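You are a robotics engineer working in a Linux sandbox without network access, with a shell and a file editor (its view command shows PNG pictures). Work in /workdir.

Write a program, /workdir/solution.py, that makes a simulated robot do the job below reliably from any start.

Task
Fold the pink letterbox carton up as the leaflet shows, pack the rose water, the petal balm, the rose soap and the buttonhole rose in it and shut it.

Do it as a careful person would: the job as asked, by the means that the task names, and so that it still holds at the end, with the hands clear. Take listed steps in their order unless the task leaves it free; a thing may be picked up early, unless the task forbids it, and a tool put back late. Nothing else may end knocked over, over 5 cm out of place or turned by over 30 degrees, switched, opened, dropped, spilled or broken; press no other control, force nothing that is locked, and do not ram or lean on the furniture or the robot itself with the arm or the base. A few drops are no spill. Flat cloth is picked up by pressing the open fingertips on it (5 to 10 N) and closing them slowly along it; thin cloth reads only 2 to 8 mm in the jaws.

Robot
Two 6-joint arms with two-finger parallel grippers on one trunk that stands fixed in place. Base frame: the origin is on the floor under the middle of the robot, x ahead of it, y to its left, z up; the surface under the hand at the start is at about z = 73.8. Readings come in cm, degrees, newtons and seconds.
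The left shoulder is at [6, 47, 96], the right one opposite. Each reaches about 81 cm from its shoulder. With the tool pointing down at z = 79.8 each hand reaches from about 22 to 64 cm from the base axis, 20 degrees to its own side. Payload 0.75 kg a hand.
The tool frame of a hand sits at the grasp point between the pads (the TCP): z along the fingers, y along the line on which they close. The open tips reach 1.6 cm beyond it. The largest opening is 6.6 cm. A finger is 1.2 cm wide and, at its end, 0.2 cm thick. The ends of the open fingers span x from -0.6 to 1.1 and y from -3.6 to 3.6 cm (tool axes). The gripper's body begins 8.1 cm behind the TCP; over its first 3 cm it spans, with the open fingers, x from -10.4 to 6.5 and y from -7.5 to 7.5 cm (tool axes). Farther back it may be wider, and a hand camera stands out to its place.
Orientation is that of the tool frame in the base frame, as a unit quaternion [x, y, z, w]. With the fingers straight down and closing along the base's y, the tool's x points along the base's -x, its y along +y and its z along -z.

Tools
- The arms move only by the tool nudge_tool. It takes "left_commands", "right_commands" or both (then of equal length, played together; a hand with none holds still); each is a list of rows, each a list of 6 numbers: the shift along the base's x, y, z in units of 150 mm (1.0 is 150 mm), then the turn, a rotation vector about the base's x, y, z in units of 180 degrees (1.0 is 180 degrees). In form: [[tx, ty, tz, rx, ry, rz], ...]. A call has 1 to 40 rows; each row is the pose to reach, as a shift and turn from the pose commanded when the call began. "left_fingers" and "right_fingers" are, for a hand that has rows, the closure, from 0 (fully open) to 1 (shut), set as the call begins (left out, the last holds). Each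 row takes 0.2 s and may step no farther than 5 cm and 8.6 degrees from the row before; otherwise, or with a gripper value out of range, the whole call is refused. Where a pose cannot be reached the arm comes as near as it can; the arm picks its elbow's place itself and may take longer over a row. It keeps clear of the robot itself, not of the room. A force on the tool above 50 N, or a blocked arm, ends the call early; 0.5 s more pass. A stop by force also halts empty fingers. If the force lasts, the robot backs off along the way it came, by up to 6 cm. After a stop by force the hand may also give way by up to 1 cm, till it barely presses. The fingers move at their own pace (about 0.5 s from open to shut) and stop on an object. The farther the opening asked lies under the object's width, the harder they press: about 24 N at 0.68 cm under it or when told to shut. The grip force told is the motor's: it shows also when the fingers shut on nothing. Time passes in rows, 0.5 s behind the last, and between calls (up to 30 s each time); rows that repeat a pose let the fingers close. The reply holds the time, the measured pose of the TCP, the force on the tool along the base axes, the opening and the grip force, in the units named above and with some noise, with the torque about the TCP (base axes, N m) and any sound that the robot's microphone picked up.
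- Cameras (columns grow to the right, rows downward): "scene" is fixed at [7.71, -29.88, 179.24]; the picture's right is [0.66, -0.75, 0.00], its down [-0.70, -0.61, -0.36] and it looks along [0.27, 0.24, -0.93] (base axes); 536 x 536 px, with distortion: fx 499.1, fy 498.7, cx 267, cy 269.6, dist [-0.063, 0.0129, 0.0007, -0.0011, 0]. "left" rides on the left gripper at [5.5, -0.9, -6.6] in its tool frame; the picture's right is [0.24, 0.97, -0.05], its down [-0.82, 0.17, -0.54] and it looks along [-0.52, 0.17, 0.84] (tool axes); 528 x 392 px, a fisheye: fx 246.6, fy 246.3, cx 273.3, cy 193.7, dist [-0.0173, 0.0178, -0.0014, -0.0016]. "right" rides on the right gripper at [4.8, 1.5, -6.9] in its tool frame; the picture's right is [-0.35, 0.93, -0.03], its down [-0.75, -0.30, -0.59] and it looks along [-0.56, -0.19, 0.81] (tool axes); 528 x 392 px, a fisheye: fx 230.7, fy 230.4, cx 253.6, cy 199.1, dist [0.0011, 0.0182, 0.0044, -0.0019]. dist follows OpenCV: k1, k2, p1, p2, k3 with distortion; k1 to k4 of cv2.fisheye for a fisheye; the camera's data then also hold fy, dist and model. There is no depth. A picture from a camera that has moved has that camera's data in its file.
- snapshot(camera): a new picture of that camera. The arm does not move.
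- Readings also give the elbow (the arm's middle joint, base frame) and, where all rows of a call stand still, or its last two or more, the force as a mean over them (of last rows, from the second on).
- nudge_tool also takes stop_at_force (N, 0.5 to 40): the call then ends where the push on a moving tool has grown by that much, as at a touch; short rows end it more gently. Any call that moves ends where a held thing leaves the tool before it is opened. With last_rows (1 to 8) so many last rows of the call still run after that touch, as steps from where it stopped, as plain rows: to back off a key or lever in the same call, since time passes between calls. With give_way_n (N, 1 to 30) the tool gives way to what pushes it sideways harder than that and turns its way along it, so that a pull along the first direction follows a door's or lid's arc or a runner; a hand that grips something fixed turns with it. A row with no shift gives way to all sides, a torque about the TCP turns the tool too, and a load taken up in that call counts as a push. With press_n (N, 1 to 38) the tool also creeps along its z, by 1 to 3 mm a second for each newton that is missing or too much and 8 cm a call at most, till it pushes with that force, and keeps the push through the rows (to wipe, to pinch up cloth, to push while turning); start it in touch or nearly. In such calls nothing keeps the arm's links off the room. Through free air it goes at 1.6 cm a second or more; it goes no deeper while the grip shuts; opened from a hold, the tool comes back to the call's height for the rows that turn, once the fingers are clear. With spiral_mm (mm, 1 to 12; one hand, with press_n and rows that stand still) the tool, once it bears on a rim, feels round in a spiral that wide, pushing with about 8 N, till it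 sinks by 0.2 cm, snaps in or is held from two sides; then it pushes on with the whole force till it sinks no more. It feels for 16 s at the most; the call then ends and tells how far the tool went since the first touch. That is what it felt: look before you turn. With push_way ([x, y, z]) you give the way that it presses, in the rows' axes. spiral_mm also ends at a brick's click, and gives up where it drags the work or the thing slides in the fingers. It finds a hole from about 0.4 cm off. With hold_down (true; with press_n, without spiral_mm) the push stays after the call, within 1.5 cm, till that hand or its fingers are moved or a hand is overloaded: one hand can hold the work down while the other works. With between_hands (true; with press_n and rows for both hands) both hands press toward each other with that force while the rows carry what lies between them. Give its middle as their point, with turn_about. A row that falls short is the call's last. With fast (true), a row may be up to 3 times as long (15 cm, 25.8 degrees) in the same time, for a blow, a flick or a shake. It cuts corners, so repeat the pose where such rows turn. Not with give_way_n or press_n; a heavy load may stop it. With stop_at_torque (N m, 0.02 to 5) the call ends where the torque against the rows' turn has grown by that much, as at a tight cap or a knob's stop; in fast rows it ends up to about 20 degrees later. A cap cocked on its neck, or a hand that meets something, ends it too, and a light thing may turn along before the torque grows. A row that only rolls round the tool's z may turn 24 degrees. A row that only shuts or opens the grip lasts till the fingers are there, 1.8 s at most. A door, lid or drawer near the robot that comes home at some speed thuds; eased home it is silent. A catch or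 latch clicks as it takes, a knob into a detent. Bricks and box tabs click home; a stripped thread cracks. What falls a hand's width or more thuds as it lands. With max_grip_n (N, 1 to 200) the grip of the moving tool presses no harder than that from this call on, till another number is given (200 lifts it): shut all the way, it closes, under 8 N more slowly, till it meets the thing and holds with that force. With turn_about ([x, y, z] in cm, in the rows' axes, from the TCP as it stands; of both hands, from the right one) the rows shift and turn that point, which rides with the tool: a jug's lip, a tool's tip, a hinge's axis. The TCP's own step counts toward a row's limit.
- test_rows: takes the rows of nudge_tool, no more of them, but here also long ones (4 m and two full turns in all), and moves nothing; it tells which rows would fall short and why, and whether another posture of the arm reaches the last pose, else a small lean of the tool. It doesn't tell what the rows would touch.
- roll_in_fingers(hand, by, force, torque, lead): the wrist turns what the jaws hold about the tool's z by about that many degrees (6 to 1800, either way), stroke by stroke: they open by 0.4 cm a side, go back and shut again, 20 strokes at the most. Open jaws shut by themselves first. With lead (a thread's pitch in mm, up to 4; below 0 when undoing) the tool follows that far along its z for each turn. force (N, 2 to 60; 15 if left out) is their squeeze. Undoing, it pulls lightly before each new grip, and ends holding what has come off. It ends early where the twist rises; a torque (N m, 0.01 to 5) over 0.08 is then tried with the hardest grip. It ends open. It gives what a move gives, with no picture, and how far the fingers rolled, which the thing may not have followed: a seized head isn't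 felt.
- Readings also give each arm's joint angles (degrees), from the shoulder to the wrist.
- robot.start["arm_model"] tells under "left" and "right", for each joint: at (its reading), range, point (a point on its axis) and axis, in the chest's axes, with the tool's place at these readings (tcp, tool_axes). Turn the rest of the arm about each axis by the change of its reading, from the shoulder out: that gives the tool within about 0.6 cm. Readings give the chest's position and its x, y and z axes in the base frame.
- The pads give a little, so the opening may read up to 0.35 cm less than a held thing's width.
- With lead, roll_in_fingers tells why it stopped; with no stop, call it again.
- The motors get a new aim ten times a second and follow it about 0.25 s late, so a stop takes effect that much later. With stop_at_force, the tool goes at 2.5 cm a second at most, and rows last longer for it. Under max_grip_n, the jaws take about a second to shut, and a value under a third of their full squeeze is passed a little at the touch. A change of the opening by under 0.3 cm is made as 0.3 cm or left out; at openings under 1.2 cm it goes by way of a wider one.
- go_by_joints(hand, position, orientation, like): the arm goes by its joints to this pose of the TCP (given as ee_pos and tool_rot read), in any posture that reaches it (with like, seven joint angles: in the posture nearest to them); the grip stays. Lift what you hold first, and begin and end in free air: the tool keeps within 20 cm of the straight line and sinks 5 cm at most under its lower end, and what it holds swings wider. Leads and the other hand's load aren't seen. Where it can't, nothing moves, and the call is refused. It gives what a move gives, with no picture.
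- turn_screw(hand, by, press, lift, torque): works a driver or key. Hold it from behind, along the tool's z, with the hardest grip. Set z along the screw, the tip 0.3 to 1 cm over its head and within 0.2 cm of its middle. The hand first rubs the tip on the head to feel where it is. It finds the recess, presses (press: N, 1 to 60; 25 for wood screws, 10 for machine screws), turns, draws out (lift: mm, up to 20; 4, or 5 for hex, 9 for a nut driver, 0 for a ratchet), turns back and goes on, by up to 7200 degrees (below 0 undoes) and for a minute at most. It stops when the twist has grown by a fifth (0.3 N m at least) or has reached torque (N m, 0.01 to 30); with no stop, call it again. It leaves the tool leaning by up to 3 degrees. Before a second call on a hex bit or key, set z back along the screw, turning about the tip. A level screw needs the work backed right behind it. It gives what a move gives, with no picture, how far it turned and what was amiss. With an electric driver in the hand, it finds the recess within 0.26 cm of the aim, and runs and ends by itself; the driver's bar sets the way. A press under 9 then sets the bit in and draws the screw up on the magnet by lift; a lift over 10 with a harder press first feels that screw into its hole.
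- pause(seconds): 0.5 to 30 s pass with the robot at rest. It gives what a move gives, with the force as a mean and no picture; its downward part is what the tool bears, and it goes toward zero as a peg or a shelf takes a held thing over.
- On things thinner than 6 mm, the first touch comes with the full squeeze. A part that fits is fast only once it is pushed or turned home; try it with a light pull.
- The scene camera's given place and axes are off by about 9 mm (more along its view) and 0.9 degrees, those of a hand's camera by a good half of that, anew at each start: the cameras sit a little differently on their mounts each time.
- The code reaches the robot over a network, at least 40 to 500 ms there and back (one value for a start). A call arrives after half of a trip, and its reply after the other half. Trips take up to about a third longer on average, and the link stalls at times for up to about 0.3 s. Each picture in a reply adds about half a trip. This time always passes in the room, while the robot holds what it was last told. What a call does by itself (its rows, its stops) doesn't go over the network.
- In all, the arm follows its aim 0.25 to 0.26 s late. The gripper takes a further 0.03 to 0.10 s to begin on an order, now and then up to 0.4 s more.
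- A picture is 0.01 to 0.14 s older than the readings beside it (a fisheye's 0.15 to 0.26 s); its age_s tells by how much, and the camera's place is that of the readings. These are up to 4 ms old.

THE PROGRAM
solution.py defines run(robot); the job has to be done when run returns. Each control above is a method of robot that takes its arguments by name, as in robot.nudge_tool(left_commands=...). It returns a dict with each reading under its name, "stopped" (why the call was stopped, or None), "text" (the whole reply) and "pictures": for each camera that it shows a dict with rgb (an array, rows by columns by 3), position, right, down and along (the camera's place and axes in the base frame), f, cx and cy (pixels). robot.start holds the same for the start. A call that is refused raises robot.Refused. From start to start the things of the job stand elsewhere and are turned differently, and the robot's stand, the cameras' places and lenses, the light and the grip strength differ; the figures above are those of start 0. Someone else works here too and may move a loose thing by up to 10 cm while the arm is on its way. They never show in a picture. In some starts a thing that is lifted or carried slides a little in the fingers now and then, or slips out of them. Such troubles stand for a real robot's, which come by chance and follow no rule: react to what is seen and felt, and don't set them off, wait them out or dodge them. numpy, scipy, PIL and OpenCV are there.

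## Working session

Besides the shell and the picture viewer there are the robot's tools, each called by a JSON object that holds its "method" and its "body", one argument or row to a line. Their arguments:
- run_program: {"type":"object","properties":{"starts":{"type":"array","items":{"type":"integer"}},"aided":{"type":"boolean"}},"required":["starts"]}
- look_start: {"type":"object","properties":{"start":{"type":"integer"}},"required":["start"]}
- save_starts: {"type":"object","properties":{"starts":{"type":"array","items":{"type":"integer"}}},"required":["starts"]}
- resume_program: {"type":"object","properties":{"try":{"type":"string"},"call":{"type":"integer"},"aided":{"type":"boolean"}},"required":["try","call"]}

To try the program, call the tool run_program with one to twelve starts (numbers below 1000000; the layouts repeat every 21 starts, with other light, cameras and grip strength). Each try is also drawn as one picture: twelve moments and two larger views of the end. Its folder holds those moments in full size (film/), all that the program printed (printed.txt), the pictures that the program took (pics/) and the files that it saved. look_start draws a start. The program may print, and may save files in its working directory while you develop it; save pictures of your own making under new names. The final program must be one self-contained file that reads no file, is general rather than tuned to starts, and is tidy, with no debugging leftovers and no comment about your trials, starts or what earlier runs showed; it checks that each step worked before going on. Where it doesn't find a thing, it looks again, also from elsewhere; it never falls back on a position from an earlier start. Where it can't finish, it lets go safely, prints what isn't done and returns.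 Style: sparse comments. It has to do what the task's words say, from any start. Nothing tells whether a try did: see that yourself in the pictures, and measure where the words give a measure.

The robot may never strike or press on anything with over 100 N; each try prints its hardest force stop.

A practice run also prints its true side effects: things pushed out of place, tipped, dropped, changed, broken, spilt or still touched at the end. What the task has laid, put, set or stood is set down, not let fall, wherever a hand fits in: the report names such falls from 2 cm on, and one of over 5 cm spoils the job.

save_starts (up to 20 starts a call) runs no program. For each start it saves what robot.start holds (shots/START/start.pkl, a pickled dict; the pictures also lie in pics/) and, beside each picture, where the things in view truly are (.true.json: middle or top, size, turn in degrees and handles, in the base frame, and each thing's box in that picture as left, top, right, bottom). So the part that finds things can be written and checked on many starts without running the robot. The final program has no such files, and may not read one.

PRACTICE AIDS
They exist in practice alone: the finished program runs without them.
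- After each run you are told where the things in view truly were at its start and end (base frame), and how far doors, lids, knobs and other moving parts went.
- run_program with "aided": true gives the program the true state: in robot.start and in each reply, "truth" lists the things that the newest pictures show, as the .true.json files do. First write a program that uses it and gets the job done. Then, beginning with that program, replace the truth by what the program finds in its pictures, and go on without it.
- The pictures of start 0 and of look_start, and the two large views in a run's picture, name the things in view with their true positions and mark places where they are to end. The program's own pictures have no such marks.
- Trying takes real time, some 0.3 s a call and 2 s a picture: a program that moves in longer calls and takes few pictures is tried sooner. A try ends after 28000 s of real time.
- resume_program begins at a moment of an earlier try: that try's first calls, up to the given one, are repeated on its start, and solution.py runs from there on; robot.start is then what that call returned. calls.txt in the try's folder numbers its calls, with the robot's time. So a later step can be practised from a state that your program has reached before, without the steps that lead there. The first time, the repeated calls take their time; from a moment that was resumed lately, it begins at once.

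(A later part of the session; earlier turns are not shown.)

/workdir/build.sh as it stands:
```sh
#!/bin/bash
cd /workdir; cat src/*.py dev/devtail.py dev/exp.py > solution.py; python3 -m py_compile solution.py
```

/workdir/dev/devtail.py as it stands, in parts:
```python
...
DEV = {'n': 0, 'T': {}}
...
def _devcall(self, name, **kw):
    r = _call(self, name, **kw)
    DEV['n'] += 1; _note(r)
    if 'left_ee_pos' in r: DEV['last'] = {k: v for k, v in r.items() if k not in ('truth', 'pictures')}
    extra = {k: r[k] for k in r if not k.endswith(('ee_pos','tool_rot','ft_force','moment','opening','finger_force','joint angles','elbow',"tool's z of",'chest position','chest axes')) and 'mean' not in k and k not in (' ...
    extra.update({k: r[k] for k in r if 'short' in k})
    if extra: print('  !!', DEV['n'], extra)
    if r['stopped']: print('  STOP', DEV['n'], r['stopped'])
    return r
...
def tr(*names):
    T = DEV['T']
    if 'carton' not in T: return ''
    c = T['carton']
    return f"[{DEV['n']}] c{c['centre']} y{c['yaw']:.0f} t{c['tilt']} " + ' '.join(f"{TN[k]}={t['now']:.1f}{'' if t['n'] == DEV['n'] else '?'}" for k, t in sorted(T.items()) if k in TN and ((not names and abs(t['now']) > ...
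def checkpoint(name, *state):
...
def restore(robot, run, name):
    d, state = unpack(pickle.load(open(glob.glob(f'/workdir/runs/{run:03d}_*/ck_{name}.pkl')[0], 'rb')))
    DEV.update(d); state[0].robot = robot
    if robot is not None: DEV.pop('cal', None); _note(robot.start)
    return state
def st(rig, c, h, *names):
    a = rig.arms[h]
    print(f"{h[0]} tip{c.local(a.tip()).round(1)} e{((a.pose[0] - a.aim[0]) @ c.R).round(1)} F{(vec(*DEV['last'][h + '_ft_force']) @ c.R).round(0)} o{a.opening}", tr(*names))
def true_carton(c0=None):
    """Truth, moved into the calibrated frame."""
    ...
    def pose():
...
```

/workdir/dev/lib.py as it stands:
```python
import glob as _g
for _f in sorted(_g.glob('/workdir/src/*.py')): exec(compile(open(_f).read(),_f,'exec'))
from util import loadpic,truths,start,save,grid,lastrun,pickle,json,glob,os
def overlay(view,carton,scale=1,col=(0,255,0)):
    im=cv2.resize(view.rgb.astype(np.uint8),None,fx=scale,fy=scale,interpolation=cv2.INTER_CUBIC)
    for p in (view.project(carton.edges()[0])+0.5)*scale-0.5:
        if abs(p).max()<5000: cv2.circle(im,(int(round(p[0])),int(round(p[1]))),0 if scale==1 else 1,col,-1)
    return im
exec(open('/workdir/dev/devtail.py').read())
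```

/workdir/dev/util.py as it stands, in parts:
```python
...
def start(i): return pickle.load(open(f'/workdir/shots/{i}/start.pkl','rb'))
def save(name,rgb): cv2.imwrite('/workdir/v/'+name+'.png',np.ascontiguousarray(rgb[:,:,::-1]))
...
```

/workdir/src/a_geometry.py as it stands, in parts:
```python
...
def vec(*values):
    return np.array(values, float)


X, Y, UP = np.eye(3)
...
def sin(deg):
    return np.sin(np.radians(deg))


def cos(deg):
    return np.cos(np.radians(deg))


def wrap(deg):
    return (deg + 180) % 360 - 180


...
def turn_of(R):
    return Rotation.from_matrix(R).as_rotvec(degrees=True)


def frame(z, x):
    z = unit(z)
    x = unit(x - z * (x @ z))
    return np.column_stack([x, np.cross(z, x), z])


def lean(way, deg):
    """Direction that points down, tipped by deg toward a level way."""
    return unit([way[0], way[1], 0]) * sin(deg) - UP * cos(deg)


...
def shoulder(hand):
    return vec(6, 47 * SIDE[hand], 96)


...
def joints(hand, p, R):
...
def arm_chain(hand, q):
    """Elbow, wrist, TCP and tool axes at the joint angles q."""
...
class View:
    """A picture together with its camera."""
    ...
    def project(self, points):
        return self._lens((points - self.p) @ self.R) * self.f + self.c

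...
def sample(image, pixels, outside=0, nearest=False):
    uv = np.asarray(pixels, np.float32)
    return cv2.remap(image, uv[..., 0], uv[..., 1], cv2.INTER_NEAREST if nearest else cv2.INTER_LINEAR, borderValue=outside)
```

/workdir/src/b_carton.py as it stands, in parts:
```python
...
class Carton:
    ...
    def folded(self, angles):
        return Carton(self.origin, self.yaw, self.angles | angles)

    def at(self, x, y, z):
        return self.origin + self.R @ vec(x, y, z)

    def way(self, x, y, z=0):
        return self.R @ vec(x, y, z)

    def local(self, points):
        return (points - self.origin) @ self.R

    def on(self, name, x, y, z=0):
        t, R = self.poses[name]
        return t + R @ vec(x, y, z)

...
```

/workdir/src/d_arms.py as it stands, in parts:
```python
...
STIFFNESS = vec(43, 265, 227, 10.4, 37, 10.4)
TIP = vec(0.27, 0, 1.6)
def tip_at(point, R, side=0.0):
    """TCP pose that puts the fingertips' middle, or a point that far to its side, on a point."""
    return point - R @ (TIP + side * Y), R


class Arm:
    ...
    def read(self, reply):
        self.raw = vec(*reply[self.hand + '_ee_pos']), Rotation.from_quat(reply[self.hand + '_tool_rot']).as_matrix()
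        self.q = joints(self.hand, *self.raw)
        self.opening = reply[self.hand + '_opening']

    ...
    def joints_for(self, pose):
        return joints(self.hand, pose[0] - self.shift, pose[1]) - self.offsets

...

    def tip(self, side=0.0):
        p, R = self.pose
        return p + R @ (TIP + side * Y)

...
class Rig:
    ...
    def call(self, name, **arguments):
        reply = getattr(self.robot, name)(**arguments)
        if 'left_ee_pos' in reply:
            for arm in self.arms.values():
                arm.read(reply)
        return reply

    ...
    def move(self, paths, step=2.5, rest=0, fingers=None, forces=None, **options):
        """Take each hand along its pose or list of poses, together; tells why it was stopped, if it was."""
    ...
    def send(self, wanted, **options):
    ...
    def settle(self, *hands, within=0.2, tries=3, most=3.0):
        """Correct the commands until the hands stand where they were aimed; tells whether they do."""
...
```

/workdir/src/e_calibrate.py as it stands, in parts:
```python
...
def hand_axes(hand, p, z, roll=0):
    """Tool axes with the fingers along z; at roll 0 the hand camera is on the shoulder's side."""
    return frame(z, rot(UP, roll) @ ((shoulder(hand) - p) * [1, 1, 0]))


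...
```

```bash
cd /workdir
cat > /tmp/m.py <<'E'
import sys; sys.path.insert(0,'/workdir/dev')
from lib import *
ims=[]
for i in range(21):
    v=View(start(i)['pictures']['scene'])
    xs=np.arange(85,0,-0.4); ys=np.arange(66,-66,-0.4)
    P=np.stack([np.repeat(xs[:,None],len(ys),1),np.repeat(ys[None],len(xs),0),np.full((len(xs),len(ys)),74.)],-1)
    im=sample(v.rgb,v.project(P)).astype(np.uint8).copy()
    for x in (20,40,60):
        r=int((85-x)/.4); im[r,::4]=(0,255,0)
    for y in (-40,-20,0,20,40):
        k=int((66-y)/.4); im[::4,k]=(0,255,0)
    cv2.putText(im,str(i),(3,16),0,0.6,(255,255,0),2)
    ims.append(im)
ims+=[np.zeros_like(im)]*3
save('rect',np.vstack([np.hstack(ims[k:k+4]) for k in range(0,24,4)]))
E
python3 /tmp/m.py; ls v | head -50
```

```text
a.png
b.png
m0.png
m12.png
m6.png
rect.png
s0.png
```

View /workdir/v/rect.png

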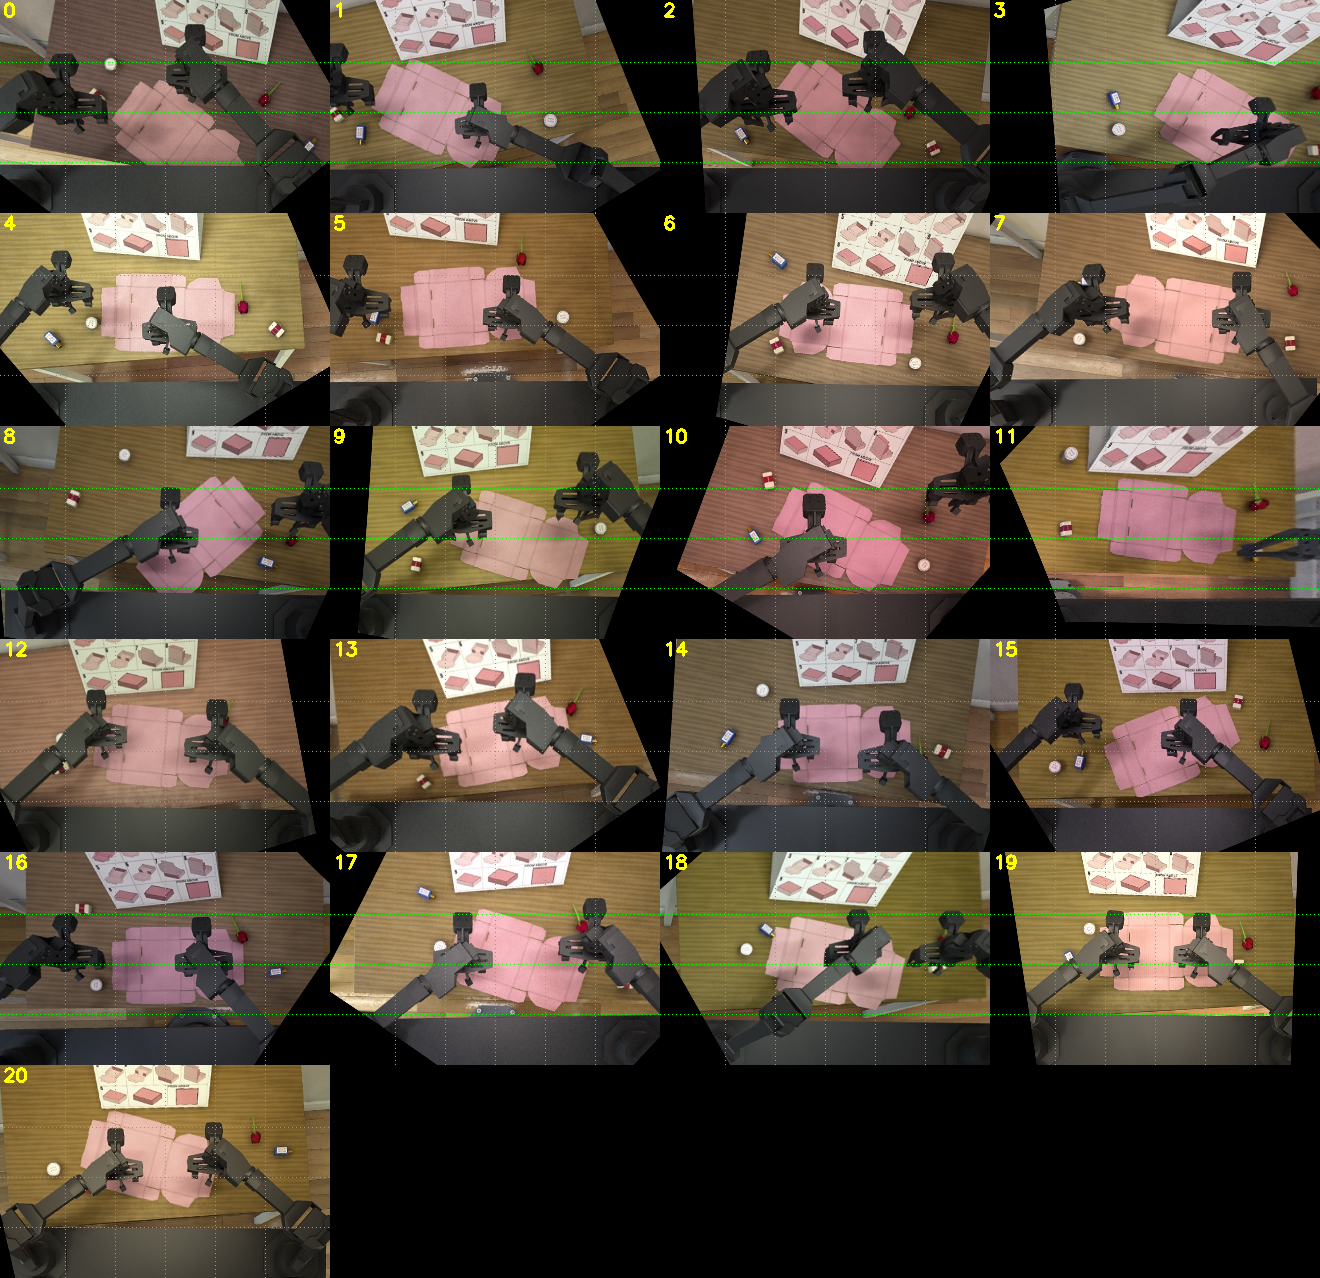

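```bash
cd /workdir; cat >> dev/devtail.py <<'E'
def felt(arm):
    """Horizontal push from the waist and wrist joint errors."""
    q = arm.q; e = np.radians(wrap(joints(arm.hand, *arm.sent) - q)) * STIFFNESS
    tip = lambda q: arm_chain(arm.hand, q)[2] + arm_chain(arm.hand, q)[3] @ TIP
    J = np.array([tip(q + 0.1 * k) - tip(q) for k in np.eye(6)]) / np.radians(0.1) / 100
    w = 1 / (np.radians(arm.band) * STIFFNESS + 0.1); w[5] = 0
    return np.linalg.lstsq(J * w[:, None], e * w, rcond=None)[0]
E
cat > dev/exp.py <<'E'
def hold(rig,hand,p,way,deg,f=20):
    R=frame(lean(way,deg),-way)
    rig.move({hand:[tip_at(p+12*UP,R),tip_at(p+3*UP,R)]},fingers={hand:0})
    rig.move({hand:tip_at(p+0.9*UP,R)},step=0.5); rig.settle(hand)
    rig.move({hand:tip_at(p+0.3*UP,R)},step=0.2,forces={hand:-f*UP})
def pry(rig,hand,name,edge,inward,crease,beta,push,angles):
    c=true_carton(); A=rig.arms[hand]
    w=c.way(*inward); e=c.at(*edge,0)
    x=np.cross(w,UP); x=x*np.sign(x@(shoulder(hand)-e))
    R=frame(lean(w,beta),x); s=-3.3*np.sign(R[:,1]@w)
    T=lambda p:tip_at(p,R,s)
    def show(tag):
        d=A.tip(s)-true_carton().on(name,*edge,-0.14)
        print(f'  {tag} d{(d@c.R).round(2)} F{(felt(A)@c.R).round(1)} b{np.degrees(np.arcsin(A.pose[1][:,2]@w)):.0f}',tr()); return d[2]
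    rig.move({hand:[T(e-.6*w+8*UP),T(e-.6*w+3*UP)]},fingers={hand:0})
    rig.move({hand:T(e-.6*w+0.6*UP)},step=0.5); rig.settle(hand)
    rig.move({hand:T(e-.6*w)},step=0.3,forces={hand:-4*UP}); show('down')
    rig.move({hand:T(e)},step=0.3,forces={hand:-4*UP+push*w}); show('touch')
    for a in angles:
        rig.move({hand:T(e+w*crease*(1-cos(a))+crease*sin(a)*UP)},step=0.4,rest=1,forces={hand:push*w})
        if show(f'lift{a}')>0.5: return None
    return T,show
def run(robot):
    rig,c=restore(robot,7,'cal'); true_carton(c)
    L,Rr='left','right'; A=rig.arms[L]
    hold(rig,Rr,c.at(-2,6.5,0),c.way(0,-1),22,20); st(rig,c,Rr); print(felt(rig.arms[Rr])@c.R)
    checkpoint('held',rig,c)
    r=pry(rig,L,'side+',(15.45,-5),(-1,0),5.3,10,3.5,(4,8,14,22,32,42,52))
    if not r: return
    T,show=r
    def P(a,r=4.3): return c.folded({'side+':a}).on('side+',10.15+r,-5,-0.14)
    c=true_carton()
    rig.move({L:[T(P(70,4.5)),T(P(90)),T(P(105)),T(P(120))]},step=0.5); show(120)
    for a,f in ((130,5),(140,10),(150,15),(155,20)):
        rig.move({L:T(P(a))},rest=3,forces={L:f*lean(c.way(-1,0),20)}); show(a)
    rig.call('pause',seconds=6); show('w')
    rig.move({L:[T(P(b)) for b in (140,120,100,80)]+[T(P(80)+c.way(2,0))]},step=1); show('off')
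E
./build.sh
```

```text
(no output)
```

{"method": "resume_program", "body": {
  "try": "007_start14",
  "call": 45,
  "aided": true
}}

```text
start 14: the program ran to its end; ended at 101 s after 14 calls; force stops 0; side effects: giftbox is still touched; giftbox right side is still touched; giftbox does not stay where it was left; picture: runs/024_start14/film.png
truly, at the start (base frame, cm): pink letterbox carton middle [42.5, 0.4, 74.3], turned -178.0 degrees; rose water middle [43.6, 39.8, 75.5], turned 146.0 degrees; pink letterbox carton inside top [42.5, 0.3, 74.5], turned -178.0 degrees; petal balm middle [62.7, 25.8, 75.4], turned -16.0 degrees; rose soap middle [39.6, -45.1, 75.3], turned 66.0 degrees; buttonhole rose middle [39.2, -37.1, 76.2], turned 78.0 degrees; pink letterbox carton right front ear middle [29.3, 10.7, 74.3], turned to -0.0 degrees (shut 90.0, open 0.0); pink letterbox carton front wall middle [42.1, 11.2, 74.3], turned to -0.0 degrees (shut 90.0, open 0.0); pink letterbox carton wall top middle [42.0, 14.2, 74.3], turned to -0.0 degrees (shut 90.0, open 0.0); pink letterbox carton right side middle [29.7, 0.0, 74.3], turned to 0.0 degrees (shut 90.0, open 0.0); pink letterbox carton inner wall middle [41.9, 17.2, 74.3], turned to -0.0 degrees (shut 90.0, open 0.0); pink letterbox carton right back ear middle [30.1, -10.8, 74.3], turned to 0.0 degrees (shut 90.0, open 0.0); pink letterbox carton right lid wing middle [31.5, -21.4, 74.3], turned to 0.0 degrees (shut 90.0, open 0.0); pink letterbox carton back wall middle [42.9, -10.4, 74.3], turned to -0.0 degrees (shut 90.0, open 0.0); pink letterbox carton lid middle [43.2, -20.7, 74.3], turned to 0.0 degrees (shut 90.0, open 0.0); pink letterbox carton left front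 ear middle [54.9, 11.6, 74.3], turned to -0.0 degrees (shut 90.0, open 0.0)
truly, at the end (base frame, cm): pink letterbox carton middle [43.8, 0.0, 74.8], turned 178.0 degrees; rose water middle [43.6, 39.8, 75.5], turned 146.0 degrees; pink letterbox carton inside top [43.8, -0.2, 75.0], turned 178.0 degrees; petal balm middle [62.7, 25.8, 75.4], turned -16.0 degrees; rose soap middle [39.6, -45.1, 75.3], turned 66.0 degrees; buttonhole rose middle [39.2, -37.1, 76.2], turned 78.0 degrees; pink letterbox carton back wall middle [43.4, -10.8, 74.3], turned to 3.4 degrees (shut 90.0, open 0.0); pink letterbox carton right front ear middle [31.4, 11.2, 75.9], turned to 0.0 degrees (shut 90.0, open 0.0); pink letterbox carton right side middle [31.0, 0.4, 75.3], turned to 9.3 degrees (shut 90.0, open 0.0); pink letterbox carton left back ear middle [56.2, -11.2, 74.3], turned to 3.2 degrees (shut 90.0, open 0.0); pink letterbox carton left side middle [56.6, -0.5, 74.8], turned to 0.0 degrees (shut 90.0, open 0.0); pink letterbox carton front wall middle [44.2, 10.8, 75.5], turned to 0.0 degrees (shut 90.0, open 0.0); pink letterbox carton lid middle [43.0, -21.1, 74.3], turned to -0.0 degrees (shut 90.0, open 0.0); pink letterbox carton right back ear middle [30.6, -10.3, 74.7], turned to 2.7 degrees (shut 90.0, open 0.0); pink letterbox carton wall top middle [44.3, 13.8, 75.7], turned to 0.0 degrees (shut 90.0, open 0.0); pink letterbox carton inner wall middle [44.4, 16.7, 75.8], turned to 0.0 degrees (shut 90.0, open 0.0)
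truly, parts that move: pink letterbox carton right front ear turns from 90 (shut) to 0 (open) degrees: -0 at the start, -0 to -0 on the way, 0 at the end; pink letterbox carton front wall turns from 90 (shut) to 0 (open) degrees: -0 at the start, -0 to -0 on the way, 0 at the end; pink letterbox carton wall top turns from 90 (shut) to 0 (open) degrees: -0 at the start, -0 to -0 on the way, 0 at the end; pink letterbox carton right side turns from 90 (shut) to 0 (open) degrees: 0 at the start, 0 to 9.3 on the way, 9.3 at the end; pink letterbox carton inner wall turns from 90 (shut) to 0 (open) degrees: -0 at the start, -0 to -0 on the way, 0 at the end; pink letterbox carton right back ear turns from 90 (shut) to 0 (open) degrees: 0 at the start, 0 to 2.7 on the way, 2.7 at the end; pink letterbox carton right lid wing turns from 90 (shut) to 0 (open) degrees: 0 at the start, 0 to 0 on the way, 0 at the end; pink letterbox carton back wall turns from 90 (shut) to 0 (open) degrees: -0 at the start, -0 to 3.4 on the way, 3.4 at the end
r tip[-2.1  6.9  0.6] e[-0.1  0.4  0.3] F[-3. -5. 30.] o6.6 [50] c[42.6, 0.6, 74.3] y-178 t0 
[ -6.89  -6.56 -20.29]
CHECKPOINT held call 50
  down d[ 0.76 -0.27 -0.1 ] F[ -4.1   8.6 -16.5] b10 [54] c[42.6, 0.6, 74.3] y-178 t0 
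  touch d[-0.05 -0.43 -0.14] F[ -6.    7.1 -10.6] b10 [55] c[43.1, 0.3, 74.3] y-180 t0 
  lift4 d[-0.11 -0.46 -0.12] F[-5.6  7.5 -7. ] b11 [56] c[43.4, 0.2, 74.3] y179 t0 side+=2.1
  lift8 d[-0.08 -0.42 -0.09] F[-5.6  7.6 -7. ] b11 [57] c[43.5, 0.1, 74.3] y179 t0 side+=5.0
  lift14 d[-0.13 -0.47  0.24] F[-5.5  7.4 -6.8] b11 [58] c[43.6, 0.1, 74.6] y179 t2 back=1.6 side+=7.3
  lift22 d[-0.06 -0.36  0.68] F[-5.9  8.  -8.1] b11 [59] c[43.8, 0.0, 74.8] y178 t3 back=3.4 back ear-=3.2 back ear+=2.7 side+=9.3
```

```bash
cd /workdir; python3 - <<'E'
s=open('src/d_arms.py').read()
s=s.replace('''    def tip(self, side=0.0):''','''    def route(self, goal, height):
        """Poses that rise to a height, cross over while the wrist turns within its range, and come down on the goal."""
        ends = [(np.r_[p[:2], max(p[2], height)], R) for p, R in (self.aim, goal)]
        a, b = (self.joints_for(pose) for pose in ends)
        n = 1 + int(abs(b - a).max() / 30)
        turns = [arm_chain(self.hand, a + (b - a) * k / n + self.offsets)[3] for k in range(1, n)]
        return [ends[0]] + [(ends[0][0] + (ends[1][0] - ends[0][0]) * (k + 1) / n, R) for k, R in enumerate(turns)] + [ends[1], goal]

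    def tip(self, side=0.0):''')
open('src/d_arms.py','w').write(s)
s=open('dev/exp.py').read()
s=s.replace("R=frame(lean(way,deg),-way)","R=frame(lean(way,deg),way)")
s=s.replace("[tip_at(p+12*UP,R),tip_at(p+3*UP,R)]","rig.arms[hand].route(tip_at(p+3*UP,R),90)")
s=s.replace("R=frame(lean(w,beta),x)","R=frame(lean(w,beta)*cos(20)-x*sin(20),-x)")
s=s.replace("[T(e-.6*w+8*UP),T(e-.6*w+3*UP)]","A.route(T(e-.6*w+3*UP),90)")
s=s.replace("T=lambda p:tip_at(p,R,s)","T=lambda p:tip_at(p+0.15*UP,R,s)")
s=s.replace("c.at(-2,6.5,0)","c.at(-6,1,0)").replace(",-5",",-2").replace(">0.5: return",">1: return").replace("(4,8,14,22,32,42,52)","(8,20,32,42,52)")
s=s.replace("F{(felt(A)@c.R).round(1)}","F{(vec(*DEV[\"last\"][hand+\"_ft_force\"])@c.R).round(0)}").replace("f*lean(c.way(-1,0),20)","c.way(-3,0,-f)")
open('dev/exp.py','w').write(s)
E
./build.sh
```

```text
(no output)
```

{"method": "resume_program", "body": {
  "try": "007_start14",
  "call": 45,
  "aided": true
}}

```text
start 14: the program ran to its end; ended at 102 s after 13 calls; force stops 0; side effects: giftbox is still touched; picture: runs/025_start14/film.png
truly, at the start (base frame, cm): pink letterbox carton middle [42.5, 0.4, 74.3], turned -178.0 degrees; rose water middle [43.6, 39.8, 75.5], turned 146.0 degrees; pink letterbox carton inside top [42.5, 0.3, 74.5], turned -178.0 degrees; petal balm middle [62.7, 25.8, 75.4], turned -16.0 degrees; rose soap middle [39.6, -45.1, 75.3], turned 66.0 degrees; buttonhole rose middle [39.2, -37.1, 76.2], turned 78.0 degrees; pink letterbox carton right front ear middle [29.3, 10.7, 74.3], turned to -0.0 degrees (shut 90.0, open 0.0); pink letterbox carton front wall middle [42.1, 11.2, 74.3], turned to -0.0 degrees (shut 90.0, open 0.0); pink letterbox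 carton wall top middle [42.0, 14.2, 74.3], turned to -0.0 degrees (shut 90.0, open 0.0); pink letterbox carton right side middle [29.7, 0.0, 74.3], turned to 0.0 degrees (shut 90.0, open 0.0); pink letterbox carton inner wall middle [41.9, 17.2, 74.3], turned to -0.0 degrees (shut 90.0, open 0.0); pink letterbox carton right back ear middle [30.1, -10.8, 74.3], turned to 0.0 degrees (shut 90.0, open 0.0); pink letterbox carton right lid wing middle [31.5, -21.4, 74.3], turned to 0.0 degrees (shut 90.0, open 0.0); pink letterbox carton back wall middle [42.9, -10.4, 74.3], turned to -0.0 degrees (shut 90.0, open 0.0); pink letterbox carton lid middle [43.2, -20.7, 74.3], turned to 0.0 degrees (shut 90.0, open 0.0); pink letterbox carton left front ear middle [54.9, 11.6, 74.3], turned to -0.0 degrees (shut 90.0, open 0.0)
truly, at the end (base frame, cm): pink letterbox carton middle [43.6, 0.1, 74.3], turned 179.0 degrees; rose water middle [43.6, 39.8, 75.5], turned 146.0 degrees; pink letterbox carton inside top [43.6, -0.1, 74.5], turned 179.0 degrees; petal balm middle [62.7, 25.8, 75.4], turned -16.0 degrees; rose soap middle [39.6, -45.1, 75.3], turned 66.0 degrees; buttonhole rose middle [39.2, -37.1, 76.2], turned 78.0 degrees; pink letterbox carton right side middle [30.8, 0.2, 74.3], turned to 0.0 degrees (shut 90.0, open 0.0); pink letterbox carton left side middle [56.5, -0.1, 74.3], turned to 0.0 degrees (shut 90.0, open 0.0); pink letterbox carton right front ear middle [31.0, 11.0, 74.3], turned to 0.0 degrees (shut 90.0, open 0.0); pink letterbox carton back wall middle [43.5, -10.8, 74.3], turned to 0.0 degrees (shut 90.0, open 0.0); pink letterbox carton left back ear middle [56.3, -10.9, 74.3], turned to 0.1 degrees (shut 90.0, open 0.0); pink letterbox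 carton front wall middle [43.8, 10.9, 74.3], turned to 0.0 degrees (shut 90.0, open 0.0); pink letterbox carton right back ear middle [30.7, -10.5, 74.3], turned to 0.0 degrees (shut 90.0, open 0.0); pink letterbox carton left front ear middle [56.6, 10.6, 74.3], turned to 0.0 degrees (shut 90.0, open 0.0); pink letterbox carton wall top middle [43.8, 13.9, 74.3], turned to -0.0 degrees (shut 90.0, open 0.0); pink letterbox carton inner wall middle [43.9, 16.8, 74.3], turned to 0.0 degrees (shut 90.0, open 0.0)
truly, parts that move: pink letterbox carton right front ear turns from 90 (shut) to 0 (open) degrees: -0 at the start, -0 to -0 on the way, 0 at the end; pink letterbox carton front wall turns from 90 (shut) to 0 (open) degrees: -0 at the start, -0 to -0 on the way, 0 at the end; pink letterbox carton wall top turns from 90 (shut) to 0 (open) degrees: -0 at the start, -0 to -0 on the way, -0 at the end; pink letterbox carton right side turns from 90 (shut) to 0 (open) degrees: 0 at the start, 0 to 3.7 on the way, 0 at the end; pink letterbox carton inner wall turns from 90 (shut) to 0 (open) degrees: -0 at the start, -0 to -0 on the way, 0 at the end; pink letterbox carton right back ear turns from 90 (shut) to 0 (open) degrees: 0 at the start, 0 to 0 on the way, 0 at the end; pink letterbox carton right lid wing turns from 90 (shut) to 0 (open) degrees: 0 at the start, 0 to 0 on the way, 0 at the end; pink letterbox carton back wall turns from 90 (shut) to 0 (open) degrees: -0 at the start, -0 to -0 on the way, 0 at the end
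r tip[-6.2  1.6  0.6] e[-0.2  0.5  0.3] F[ -6. -10.  27.] o6.6 [50] c[42.8, 0.6, 74.3] y-178 t0 
[ -6.78  -6.01 -15.99]
CHECKPOINT held call 50
  down d[ 0.66 -0.08  0.06] F[ 2. -8. 10.] b10 [55] c[42.8, 0.6, 74.3] y-178 t0 
  touch d[ 0.01 -0.32  0.08] F[13. -7.  8.] b10 [56] c[43.2, 0.3, 74.3] y-179 t0 
  lift8 d[-0.09 -0.3   0.14] F[ 6. -1. -6.] b10 [57] c[43.6, 0.1, 74.3] y179 t0 side+=3.7
  lift20 d[-1.48 -0.21  2.2 ] F[ 2. -1. -5.] b12 [58] c[43.6, 0.1, 74.3] y179 t0
```

```bash
cd /workdir; python3 - <<'E'
s=open('dev/exp.py').read()
s=s.replace("rig,c=restore(robot,7,'cal'); true_carton(c)","rig,c=restore(robot,25,'held')")
s=s.replace("    hold(rig,Rr,","    #hold(rig,Rr,").replace("    checkpoint('held'","    #checkpoint('held'")
s=s.replace("(8,20,32,42,52)","(3,6,8,10,12,14,16,19,22,26,30,36,44,52)")
s=s.replace("b{np.degrees(np.arcsin(A.pose[1][:,2]@w)):.0f}'","f{(felt(A)@c.R).round(1)[:2]} h{true_carton().local(rig.arms[\"right\"].tip()).round(1)}'")
s=s.replace("rig.settle(hand)\n    rig.move({hand:T(e-.6*w)}","rig.settle(hand); show('free')\n    rig.move({hand:T(e-.6*w)}")
open('dev/exp.py','w').write(s)
E
./build.sh
```

```text
(no output)
```

{"method": "resume_program", "body": {
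  "try": "025_start14",
  "call": 50,
  "aided": true
}}

```text
start 14: the program ran to its end; ended at 107 s after 14 calls; force stops 0; side effects: giftbox is still touched; picture: runs/026_start14/film.png
truly, at the start (base frame, cm): pink letterbox carton middle [42.5, 0.4, 74.3], turned -178.0 degrees; rose water middle [43.6, 39.8, 75.5], turned 146.0 degrees; pink letterbox carton inside top [42.5, 0.3, 74.5], turned -178.0 degrees; petal balm middle [62.7, 25.8, 75.4], turned -16.0 degrees; rose soap middle [39.6, -45.1, 75.3], turned 66.0 degrees; buttonhole rose middle [39.2, -37.1, 76.2], turned 78.0 degrees; pink letterbox carton right front ear middle [29.3, 10.7, 74.3], turned to -0.0 degrees (shut 90.0, open 0.0); pink letterbox carton front wall middle [42.1, 11.2, 74.3], turned to -0.0 degrees (shut 90.0, open 0.0); pink letterbox carton wall top middle [42.0, 14.2, 74.3], turned to -0.0 degrees (shut 90.0, open 0.0); pink letterbox carton right side middle [29.7, 0.0, 74.3], turned to 0.0 degrees (shut 90.0, open 0.0); pink letterbox carton inner wall middle [41.9, 17.2, 74.3], turned to -0.0 degrees (shut 90.0, open 0.0); pink letterbox carton right back ear middle [30.1, -10.8, 74.3], turned to 0.0 degrees (shut 90.0, open 0.0); pink letterbox carton right lid wing middle [31.5, -21.4, 74.3], turned to 0.0 degrees (shut 90.0, open 0.0); pink letterbox carton back wall middle [42.9, -10.4, 74.3], turned to -0.0 degrees (shut 90.0, open 0.0); pink letterbox carton lid middle [43.2, -20.7, 74.3], turned to 0.0 degrees (shut 90.0, open 0.0); pink letterbox carton left front ear middle [54.9, 11.6, 74.3], turned to -0.0 degrees (shut 90.0, open 0.0)
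truly, at the end (base frame, cm): pink letterbox carton middle [43.7, 0.1, 74.3], turned 179.0 degrees; rose water middle [43.6, 39.8, 75.5], turned 146.0 degrees; pink letterbox carton inside top [43.6, -0.1, 74.5], turned 179.0 degrees; petal balm middle [62.7, 25.8, 75.4], turned -16.0 degrees; rose soap middle [39.6, -45.1, 75.3], turned 66.0 degrees; buttonhole rose middle [39.2, -37.1, 76.2], turned 78.0 degrees; pink letterbox carton right side middle [30.8, 0.3, 74.3], turned to -0.0 degrees (shut 90.0, open 0.0); pink letterbox carton left side middle [56.5, -0.1, 74.3], turned to 0.0 degrees (shut 90.0, open 0.0); pink letterbox carton right front ear middle [31.0, 11.0, 74.3], turned to 0.0 degrees (shut 90.0, open 0.0); pink letterbox carton back wall middle [43.5, -10.7, 74.3], turned to 0.0 degrees (shut 90.0, open 0.0); pink letterbox carton left back ear middle [56.3, -10.9, 74.3], turned to 0.1 degrees (shut 90.0, open 0.0); pink letterbox carton front wall middle [43.8, 10.9, 74.3], turned to 0.0 degrees (shut 90.0, open 0.0); pink letterbox carton right back ear middle [30.7, -10.5, 74.3], turned to 0.0 degrees (shut 90.0, open 0.0); pink letterbox carton left front ear middle [56.6, 10.6, 74.3], turned to 0.0 degrees (shut 90.0, open 0.0); pink letterbox carton wall top middle [43.8, 13.9, 74.3], turned to 0.0 degrees (shut 90.0, open 0.0); pink letterbox carton inner wall middle [43.9, 16.8, 74.3], turned to -0.0 degrees (shut 90.0, open 0.0)
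truly, parts that move: pink letterbox carton right front ear turns from 90 (shut) to 0 (open) degrees: -0 at the start, -0 to -0 on the way, 0 at the end; pink letterbox carton front wall turns from 90 (shut) to 0 (open) degrees: -0 at the start, -0 to -0 on the way, 0 at the end; pink letterbox carton wall top turns from 90 (shut) to 0 (open) degrees: -0 at the start, -0 to -0 on the way, 0 at the end; pink letterbox carton right side turns from 90 (shut) to 0 (open) degrees: 0 at the start, 0 to 9.5 on the way, -0 at the end; pink letterbox carton inner wall turns from 90 (shut) to 0 (open) degrees: -0 at the start, -0 to -0 on the way, -0 at the end; pink letterbox carton right back ear turns from 90 (shut) to 0 (open) degrees: 0 at the start, 0 to 0 on the way, 0 at the end; pink letterbox carton right lid wing turns from 90 (shut) to 0 (open) degrees: 0 at the start, 0 to 0 on the way, 0 at the end; pink letterbox carton back wall turns from 90 (shut) to 0 (open) degrees: -0 at the start, -0 to -0 on the way, 0 at the end
  free d[0.58 0.03 0.69] F[ 3. -8.  3.] f[-11.3  24. ] h[-5.9  1.8  0.6] [54] c[42.8, 0.6, 74.3] y-178 t0 
  down d[0.58 0.07 0.06] F[ 1. -4. 13.] f[-12.8  26.8] h[-5.9  1.8  0.6] [55] c[42.8, 0.6, 74.3] y-178 t0 
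  touch d[-0.03 -0.24  0.07] F[13. -6.  7.] f[-13.6  21.5] h[-5.9  1.7  0.6] [56] c[43.2, 0.3, 74.3] y-179 t0 
  lift3 d[-0.06 -0.24  0.1 ] F[ 8. -1. -7.] f[-10.   15.4] h[-5.9  1.6  0.6] [57] c[43.5, 0.2, 74.3] y180 t0 
  lift6 d[-0.06 -0.27  0.1 ] F[ 8. -1. -7.] f[-9.5 14.4] h[-5.9  1.6  0.6] [58] c[43.5, 0.2, 74.3] y180 t0 side+=2.5
  lift8 d[-0.06 -0.3   0.08] F[ 8. -2. -7.] f[-9.2 13.9] h[-5.9  1.6  0.6] [59] c[43.5, 0.2, 74.3] y180 t0 side+=4.2
  lift10 d[-0.06 -0.23  0.1 ] F[ 8. -1. -8.] f[-9.6 14.6] h[-5.9  1.6  0.6] [60] c[43.6, 0.1, 74.3] y179 t0 side+=5.4
  lift12 d[-0.11 -0.24  0.12] F[ 7. -1. -7.] f[-9.  13.5] h[-5.9  1.6  0.6] [61] c[43.6, 0.1, 74.3] y179 t0 side+=6.4
  lift14 d[-0.09 -0.25  0.12] F[ 8. -3. -7.] f[-8.6 12.6] h[-5.9  1.6  0.6] [62] c[43.6, 0.1, 74.3] y179 t0 side+=7.5
  lift16 d[-0.1  -0.24  0.15] F[ 8. -0. -8.] f[-9.1 13.4] h[-5.9  1.6  0.6] [63] c[43.6, 0.1, 74.3] y179 t0 side+=9.5
  lift19 d[-1.42 -0.16  2.09] F[ 1. -0. -6.] f[-9.4 16.6] h[-5.9  1.6  0.6] [64] c[43.7, 0.1, 74.3] y179 t0
```

```bash
cd /workdir; python3 - <<'E'
s=open('dev/devtail.py').read()
s=s.replace("    extra = {k","""    if 'left_ee_pos' in r: pickle.dump((DEV['n'], name, DEV['last'], {h: (a.sent, a.aim, a.pose) for h, a in self.arms.items()}, {k: v for k, v in DEV['T'].items() if v['n'] == DEV['n']}), open('log.pkl', 'ab'))
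    extra = {k""",1)
open('dev/devtail.py','w').write(s)
open('dev/lib.py','a').write('''
def log(run):
    f=open(glob.glob(f'/workdir/runs/{run:03d}_*/log.pkl')[0] if isinstance(run,int) else f'/workdir/runs/{run}/log.pkl','rb'); out=[]
    while True:
        try: out.append(pickle.load(f))
        except EOFError: return out
''')
s=open('dev/exp.py').read()
s=s.replace("5.3,10,3.5,(3,6,8,10,12,14,16,19,22,26,30,36,44,52)","5.3,14,6,(6,10,14,18,22,26,30,36,44,52)").replace(" f{(felt(A)@c.R).round(1)[:2]}","")
open('dev/exp.py','w').write(s)
E
./build.sh
```

```text
(no output)
```

{"method": "resume_program", "body": {
  "try": "025_start14",
  "call": 50,
  "aided": true
}}

```text
start 14: the program ran to its end; ended at 100 s after 6 calls; force stops 0; side effects: giftbox is still touched; picture: runs/027_start14/film.png
truly, at the start (base frame, cm): pink letterbox carton middle [42.5, 0.4, 74.3], turned -178.0 degrees; rose water middle [43.6, 39.8, 75.5], turned 146.0 degrees; pink letterbox carton inside top [42.5, 0.3, 74.5], turned -178.0 degrees; petal balm middle [62.7, 25.8, 75.4], turned -16.0 degrees; rose soap middle [39.6, -45.1, 75.3], turned 66.0 degrees; buttonhole rose middle [39.2, -37.1, 76.2], turned 78.0 degrees; pink letterbox carton right front ear middle [29.3, 10.7, 74.3], turned to -0.0 degrees (shut 90.0, open 0.0); pink letterbox carton front wall middle [42.1, 11.2, 74.3], turned to -0.0 degrees (shut 90.0, open 0.0); pink letterbox carton wall top middle [42.0, 14.2, 74.3], turned to -0.0 degrees (shut 90.0, open 0.0); pink letterbox carton right side middle [29.7, 0.0, 74.3], turned to 0.0 degrees (shut 90.0, open 0.0); pink letterbox carton inner wall middle [41.9, 17.2, 74.3], turned to -0.0 degrees (shut 90.0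, open 0.0); pink letterbox carton right back ear middle [30.1, -10.8, 74.3], turned to 0.0 degrees (shut 90.0, open 0.0); pink letterbox carton right lid wing middle [31.5, -21.4, 74.3], turned to 0.0 degrees (shut 90.0, open 0.0); pink letterbox carton back wall middle [42.9, -10.4, 74.3], turned to -0.0 degrees (shut 90.0, open 0.0); pink letterbox carton lid middle [43.2, -20.7, 74.3], turned to 0.0 degrees (shut 90.0, open 0.0); pink letterbox carton left front ear middle [54.9, 11.6, 74.3], turned to -0.0 degrees (shut 90.0, open 0.0)
truly, at the end (base frame, cm): pink letterbox carton middle [44.3, -0.1, 74.3], turned 177.0 degrees; rose water middle [43.6, 39.8, 75.5], turned 146.0 degrees; pink letterbox carton inside top [44.3, -0.3, 74.5], turned 177.0 degrees; petal balm middle [62.7, 25.8, 75.4], turned -16.0 degrees; rose soap middle [39.6, -45.1, 75.3], turned 66.0 degrees; buttonhole rose middle [39.2, -37.1, 76.2], turned 78.0 degrees; pink letterbox carton right side middle [31.5, 0.6, 74.3], turned to -0.0 degrees (shut 90.0, open 0.0); pink letterbox carton left side middle [57.1, -0.9, 74.3], turned to 0.0 degrees (shut 90.0, open 0.0); pink letterbox carton right front ear middle [32.1, 11.3, 74.3], turned to 0.0 degrees (shut 90.0, open 0.0); pink letterbox carton back wall middle [43.6, -11.0, 74.3], turned to 0.0 degrees (shut 90.0, open 0.0); pink letterbox carton left back ear middle [56.4, -11.6, 74.3], turned to 0.0 degrees (shut 90.0, open 0.0); pink letterbox carton front wall middle [44.9, 10.7, 74.3], turned to 0.0 degrees (shut 90.0, open 0.0); pink letterbox carton left front ear middle [57.7, 9.9, 74.3], turned to 0.1 degrees (shut 90.0, open 0.0); pink letterbox carton right back ear middle [30.9, -10.1, 74.3], turned to 0.1 degrees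 (shut 90.0, open 0.0); pink letterbox carton wall top middle [45.1, 13.6, 74.3], turned to -0.0 degrees (shut 90.0, open 0.0); pink letterbox carton inner wall middle [45.2, 16.6, 74.3], turned to 0.0 degrees (shut 90.0, open 0.0)
truly, parts that move: pink letterbox carton right front ear turns from 90 (shut) to 0 (open) degrees: -0 at the start, -0 to -0 on the way, 0 at the end; pink letterbox carton front wall turns from 90 (shut) to 0 (open) degrees: -0 at the start, -0 to -0 on the way, 0 at the end; pink letterbox carton wall top turns from 90 (shut) to 0 (open) degrees: -0 at the start, -0 to -0 on the way, -0 at the end; pink letterbox carton right side turns from 90 (shut) to 0 (open) degrees: 0 at the start, 0 to 0 on the way, -0 at the end; pink letterbox carton inner wall turns from 90 (shut) to 0 (open) degrees: -0 at the start, -0 to -0 on the way, 0 at the end; pink letterbox carton right back ear turns from 90 (shut) to 0 (open) degrees: 0 at the start, 0 to 0.1 on the way, 0.1 at the end; pink letterbox carton right lid wing turns from 90 (shut) to 0 (open) degrees: 0 at the start, 0 to 0 on the way, 0 at the end; pink letterbox carton back wall turns from 90 (shut) to 0 (open) degrees: -0 at the start, -0 to -0 on the way, 0 at the end
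  free d[ 0.57 -0.22  0.83] F[0. 2. 4.] h[-5.9  1.8  0.6] [53] c[42.8, 0.6, 74.3] y-178 t0 
  down d[ 0.63 -0.49  0.08] F[ 1. -2.  9.] h[-5.9  1.8  0.6] [54] c[42.8, 0.6, 74.3] y-178 t0 
  touch d[-0.09 -0.57  0.06] F[12. -7.  7.] h[-5.7  1.5  0.6] [55] c[44.2, -0.1, 74.3] y177 t0 
  lift6 d[-1.63 -0.67  1.1 ] F[-0. -0. -6.] h[-5.7  1.5  0.6] [56] c[44.3, -0.1, 74.3] y177 t0
```

```bash
cd /workdir; cat > /tmp/a.py <<'E'
import sys; sys.path.insert(0,'/workdir/dev')
from lib import *
h=sys.argv[2]
for n,name,r,arms,T in log(int(sys.argv[1])):
    raw=vec(*r[h+'_ee_pos']),Rotation.from_quat(r[h+'_tool_rot']).as_matrix()
    q=joints(h,*raw); e=wrap(joints(h,*arms[h][0])-q)
    _,_,p,R=arm_chain(h,q)
    J=np.array([np.r_[(arm_chain(h,q+.1*k)[2]-p)/100/np.radians(.1),turn_of(arm_chain(h,q+.1*k)[3]@R.T)/.1] for k in np.eye(6)])
    print(n,'e',e,'tau',-J@np.r_[r[h+'_ft_force'],r[h+'_moment']],r[h+'_ft_force'],r[h+'_moment'])
print(q)
E
python3 /tmp/a.py 27 left
```

```text
51 e [ 0.18  1.85  1.46 -1.2  -3.8   1.17] tau [-0.33  1.93  1.49 -0.07  0.32  0.02] [1.2, -1.0, 3.9] [0.21, 0.09, 0.04]
52 e [ 0.18  1.89  1.28 -0.44 -3.73  0.25] tau [0.35 1.49 1.01 0.04 0.18 0.02] [-0.3, -1.1, 3.2] [0.22, 0.1, 0.04]
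53 e [ 0.54  2.    1.31 -1.64 -4.09  1.56] tau [0.57 1.87 1.49 0.08 0.4  0.04] [-0.3, -2.1, 3.6] [0.21, 0.1, 0.06]
54 e [ 0.26  2.41  1.24  0.04 -3.73 -0.12] tau [ 0.01  3.74  1.31 -0.06  0.02 -0.06] [-0.9, 2.0, 9.1] [0.25, 0.24, -0.1]
55 e [ 1.89  2.11  0.5  -0.17 -3.66  0.77] tau [ 3.64  1.22 -2.77  0.63 -1.3   0.09] [-12.3, 6.2, 6.9] [-0.12, 0.24, -0.02]
56 e [ 0.43 -0.59  0.73 -1.39 -3.84  1.49] tau [-0.12 -2.88 -1.78  0.06 -0.57  0.02] [0.0, 0.4, -5.5] [0.02, 0.05, 0.01]
[ -58.05   32.9   104.05    9.36   17.42 -161.42]
```

```bash
cd /workdir; cp dev/exp.py dev/exp_side.py; cat > dev/exp.py <<'E'
def run(robot):
    rig,c=restore(robot,7,'cal'); true_carton(c)
    L='left'; A=rig.arms[L]
    p=vec(36,27,c.origin[2]); R=hand_axes(L,p,-UP); rad=-R[:,0]; tan=np.cross(UP,rad)
    rig.move({L:A.route(tip_at(p+2*UP,R),90)},fingers={L:1})
    def raw(d):
        rig.send({L:[(base[0]+d,base[1])]*3}); r=DEV['last']
        B=np.array([rad,tan,UP]); k=[k for k in r if 'left' in k and 'mean' in k]
        print(B@d,B@(A.raw[0]-base[0]),B@turn_of(A.raw[1]@base[1].T),B@vec(*r['left_ft_force']),B@vec(*r['left_moment']),[r[x] for x in k])
    base=A.sent
    for d in (tan,-tan,rad,-rad,UP,0*UP): raw(d)
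    base=base[0]-4.5*UP,base[1]
    for d in (1.5*UP,0*UP,-UP,-UP+tan,-UP+2*tan,-UP,-UP-tan,-UP,-UP+rad,-UP,-UP-rad,-UP,-UP+3*tan,-UP+5*tan,-UP+7*tan,-UP+9*tan,4*UP+9*tan): raw(d)
E
./build.sh
```

```text
(no output)
```

{"method": "resume_program", "body": {
  "try": "007_start14",
  "call": 45,
  "aided": true
}}

```text
start 14: the program ran to its end; ended at 107 s after 24 calls; force stops 14, the hardest at 84 N; side effects: none; picture: runs/028_start14/film.png
truly, at the start (base frame, cm): pink letterbox carton middle [42.5, 0.4, 74.3], turned -178.0 degrees; rose water middle [43.6, 39.8, 75.5], turned 146.0 degrees; pink letterbox carton inside top [42.5, 0.3, 74.5], turned -178.0 degrees; petal balm middle [62.7, 25.8, 75.4], turned -16.0 degrees; rose soap middle [39.6, -45.1, 75.3], turned 66.0 degrees; buttonhole rose middle [39.2, -37.1, 76.2], turned 78.0 degrees; pink letterbox carton right front ear middle [29.3, 10.7, 74.3], turned to -0.0 degrees (shut 90.0, open 0.0); pink letterbox carton front wall middle [42.1, 11.2, 74.3], turned to -0.0 degrees (shut 90.0, open 0.0); pink letterbox carton wall top middle [42.0, 14.2, 74.3], turned to -0.0 degrees (shut 90.0, open 0.0); pink letterbox carton right side middle [29.7, 0.0, 74.3], turned to 0.0 degrees (shut 90.0, open 0.0); pink letterbox carton inner wall middle [41.9, 17.2, 74.3], turned to -0.0 degrees (shut 90.0, open 0.0); pink letterbox carton right back ear middle [30.1, -10.8, 74.3], turned to 0.0 degrees (shut 90.0, open 0.0); pink letterbox carton right lid wing middle [31.5, -21.4, 74.3], turned to 0.0 degrees (shut 90.0, open 0.0); pink letterbox carton back wall middle [42.9, -10.4, 74.3], turned to -0.0 degrees (shut 90.0, open 0.0); pink letterbox carton lid middle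 [43.2, -20.7, 74.3], turned to 0.0 degrees (shut 90.0, open 0.0); pink letterbox carton left front ear middle [54.9, 11.6, 74.3], turned to -0.0 degrees (shut 90.0, open 0.0)
truly, at the end (base frame, cm): pink letterbox carton middle [42.5, 0.4, 74.3], turned -178.0 degrees; rose water middle [43.6, 39.8, 75.5], turned 146.0 degrees; pink letterbox carton inside top [42.5, 0.3, 74.5], turned -178.0 degrees; petal balm middle [62.7, 25.8, 75.4], turned -16.0 degrees; rose soap middle [39.6, -45.1, 75.3], turned 66.0 degrees; buttonhole rose middle [39.2, -37.1, 76.2], turned 78.0 degrees; pink letterbox carton inner wall middle [41.9, 17.2, 74.3], turned to -0.0 degrees (shut 90.0, open 0.0); pink letterbox carton wall top middle [42.0, 14.2, 74.3], turned to -0.0 degrees (shut 90.0, open 0.0); pink letterbox carton front wall middle [42.1, 11.2, 74.3], turned to -0.0 degrees (shut 90.0, open 0.0); pink letterbox carton right front ear middle [29.3, 10.7, 74.3], turned to -0.0 degrees (shut 90.0, open 0.0); pink letterbox carton left front ear middle [54.9, 11.6, 74.3], turned to -0.0 degrees (shut 90.0, open 0.0); pink letterbox carton right side middle [29.7, 0.0, 74.3], turned to 0.0 degrees (shut 90.0, open 0.0); pink letterbox carton left side middle [55.3, 0.9, 74.3], turned to 0.0 degrees (shut 90.0, open 0.0); pink letterbox carton lid flap middle [43.6, -30.5, 74.3], turned to 0.0 degrees (shut 90.0, open 0.0); pink letterbox carton right lid wing middle [31.5, -21.4, 74.3], turned to 0.0 degrees (shut 90.0, open 0.0); pink letterbox carton lid middle [43.2, -20.7, 74.3], turned to 0.0 degrees (shut 90.0, open 0.0)
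truly, parts that move: pink letterbox carton right front ear turns from 90 (shut) to 0 (open) degrees: -0 at the start, -0 to -0 on the way, -0 at the end; pink letterbox carton front wall turns from 90 (shut) to 0 (open) degrees: -0 at the start, -0 to -0 on the way, -0 at the end; pink letterbox carton wall top turns from 90 (shut) to 0 (open) degrees: -0 at the start, -0 to -0 on the way, -0 at the end; pink letterbox carton right side turns from 90 (shut) to 0 (open) degrees: 0 at the start, 0 to 0 on the way, 0 at the end; pink letterbox carton inner wall turns from 90 (shut) to 0 (open) degrees: -0 at the start, -0 to -0 on the way, -0 at the end; pink letterbox carton right back ear turns from 90 (shut) to 0 (open) degrees: 0 at the start, 0 to 0 on the way, 0 at the end; pink letterbox carton right lid wing turns from 90 (shut) to 0 (open) degrees: 0 at the start, 0 to 0 on the way, 0 at the end; pink letterbox carton back wall turns from 90 (shut) to 0 (open) degrees: -0 at the start, -0 to -0 on the way, -0 at the end
r the stop); the commanded pose is now the measured one
[-1. -0. -1.] [ 0.49 -0.03  3.21] [ 0.27 -2.02 -1.03] [-1.5   1.53  9.2 ] [ 0.05  0.09 -0.03] [[-11.56, 9.44, 58.11]]
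  !! 64 {'stopped in row 3 (left hand)': 'the force on the tool passed its limit at 62 N (the readings are from after the stop); the commanded pose is now the measured one'}
  STOP 64 stopped in row 3 (left hand): the force on the tool passed its limit at 62 N (the readings are from after the stop); the commanded pose is now the measured one
[ 0.  0. -1.] [ 0.49 -0.03  3.21] [ 0.12 -1.94 -1.14] [ 0.42  1.36 10.  ] [ 0.06  0.17 -0.04] [[-22.56, 15.52, 52.99]]
  !! 65 {'stopped in row 3 (left hand)': 'the force on the tool passed its limit at 79 N (the readings are from after the stop); the commanded pose is now the measured one'}
  STOP 65 stopped in row 3 (left hand): the force on the tool passed its limit at 79 N (the readings are from after the stop); the commanded pose is now the measured one
[-0.  3. -1.] [0.58 0.06 3.21] [-0.53 -1.8  -1.4 ] [-0.53  0.61  9.4 ] [ 0.04  0.04 -0.02] []
  !! 66 {'stopped in row 3 (left hand)': 'the force on the tool passed its limit at 58 N (the readings are from after the stop); the commanded pose is now the measured one'}
  STOP 66 stopped in row 3 (left hand): the force on the tool passed its limit at 58 N (the readings are from after the stop); the commanded pose is now the measured one
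[ 0.  5. -1.] [0.73 0.44 3.24] [-1.55 -2.37 -1.5 ] [-0.08 -0.78  5.  ] [0.03 0.12 0.02] []
  !! 67 {'stopped in row 3 (left hand)': 'the force on the tool passed its limit at 58 N (the readings are from after the stop); the commanded pose is now the measured one'}
  STOP 67 stopped in row 3 (left hand): the force on the tool passed its limit at 58 N (the readings are from after the stop); the commanded pose is now the measured one
[-0.  7. -1.] [1.06 1.64 3.24] [-1.8  -2.69 -1.27] [-0.31  0.64  7.8 ] [ 0.09  0.11 -0.02] []
  !! 68 {'stopped in row 3 (left hand)': 'the force on the tool passed its limit at 70 N (the readings are from after the stop); the commanded pose is now the measured one'}
  STOP 68 stopped in row 3 (left hand): the force on the tool passed its limit at 70 N (the readings are from after the stop); the commanded pose is now the measured one
[ 0.  9. -1.] [1.42 2.99 3.27] [-1.96 -3.35 -1.62] [-1.41  1.58  7.3 ] [ 0.07  0.04 -0.04] []
[0. 9. 4.] [-0.45  8.46  3.41] [-0.25  0.72 -0.22] [-3.38 -2.14 -3.3 ] [ 0.07 -0.24  0.05] [[-3.66, 0.89, -2.51]]
```

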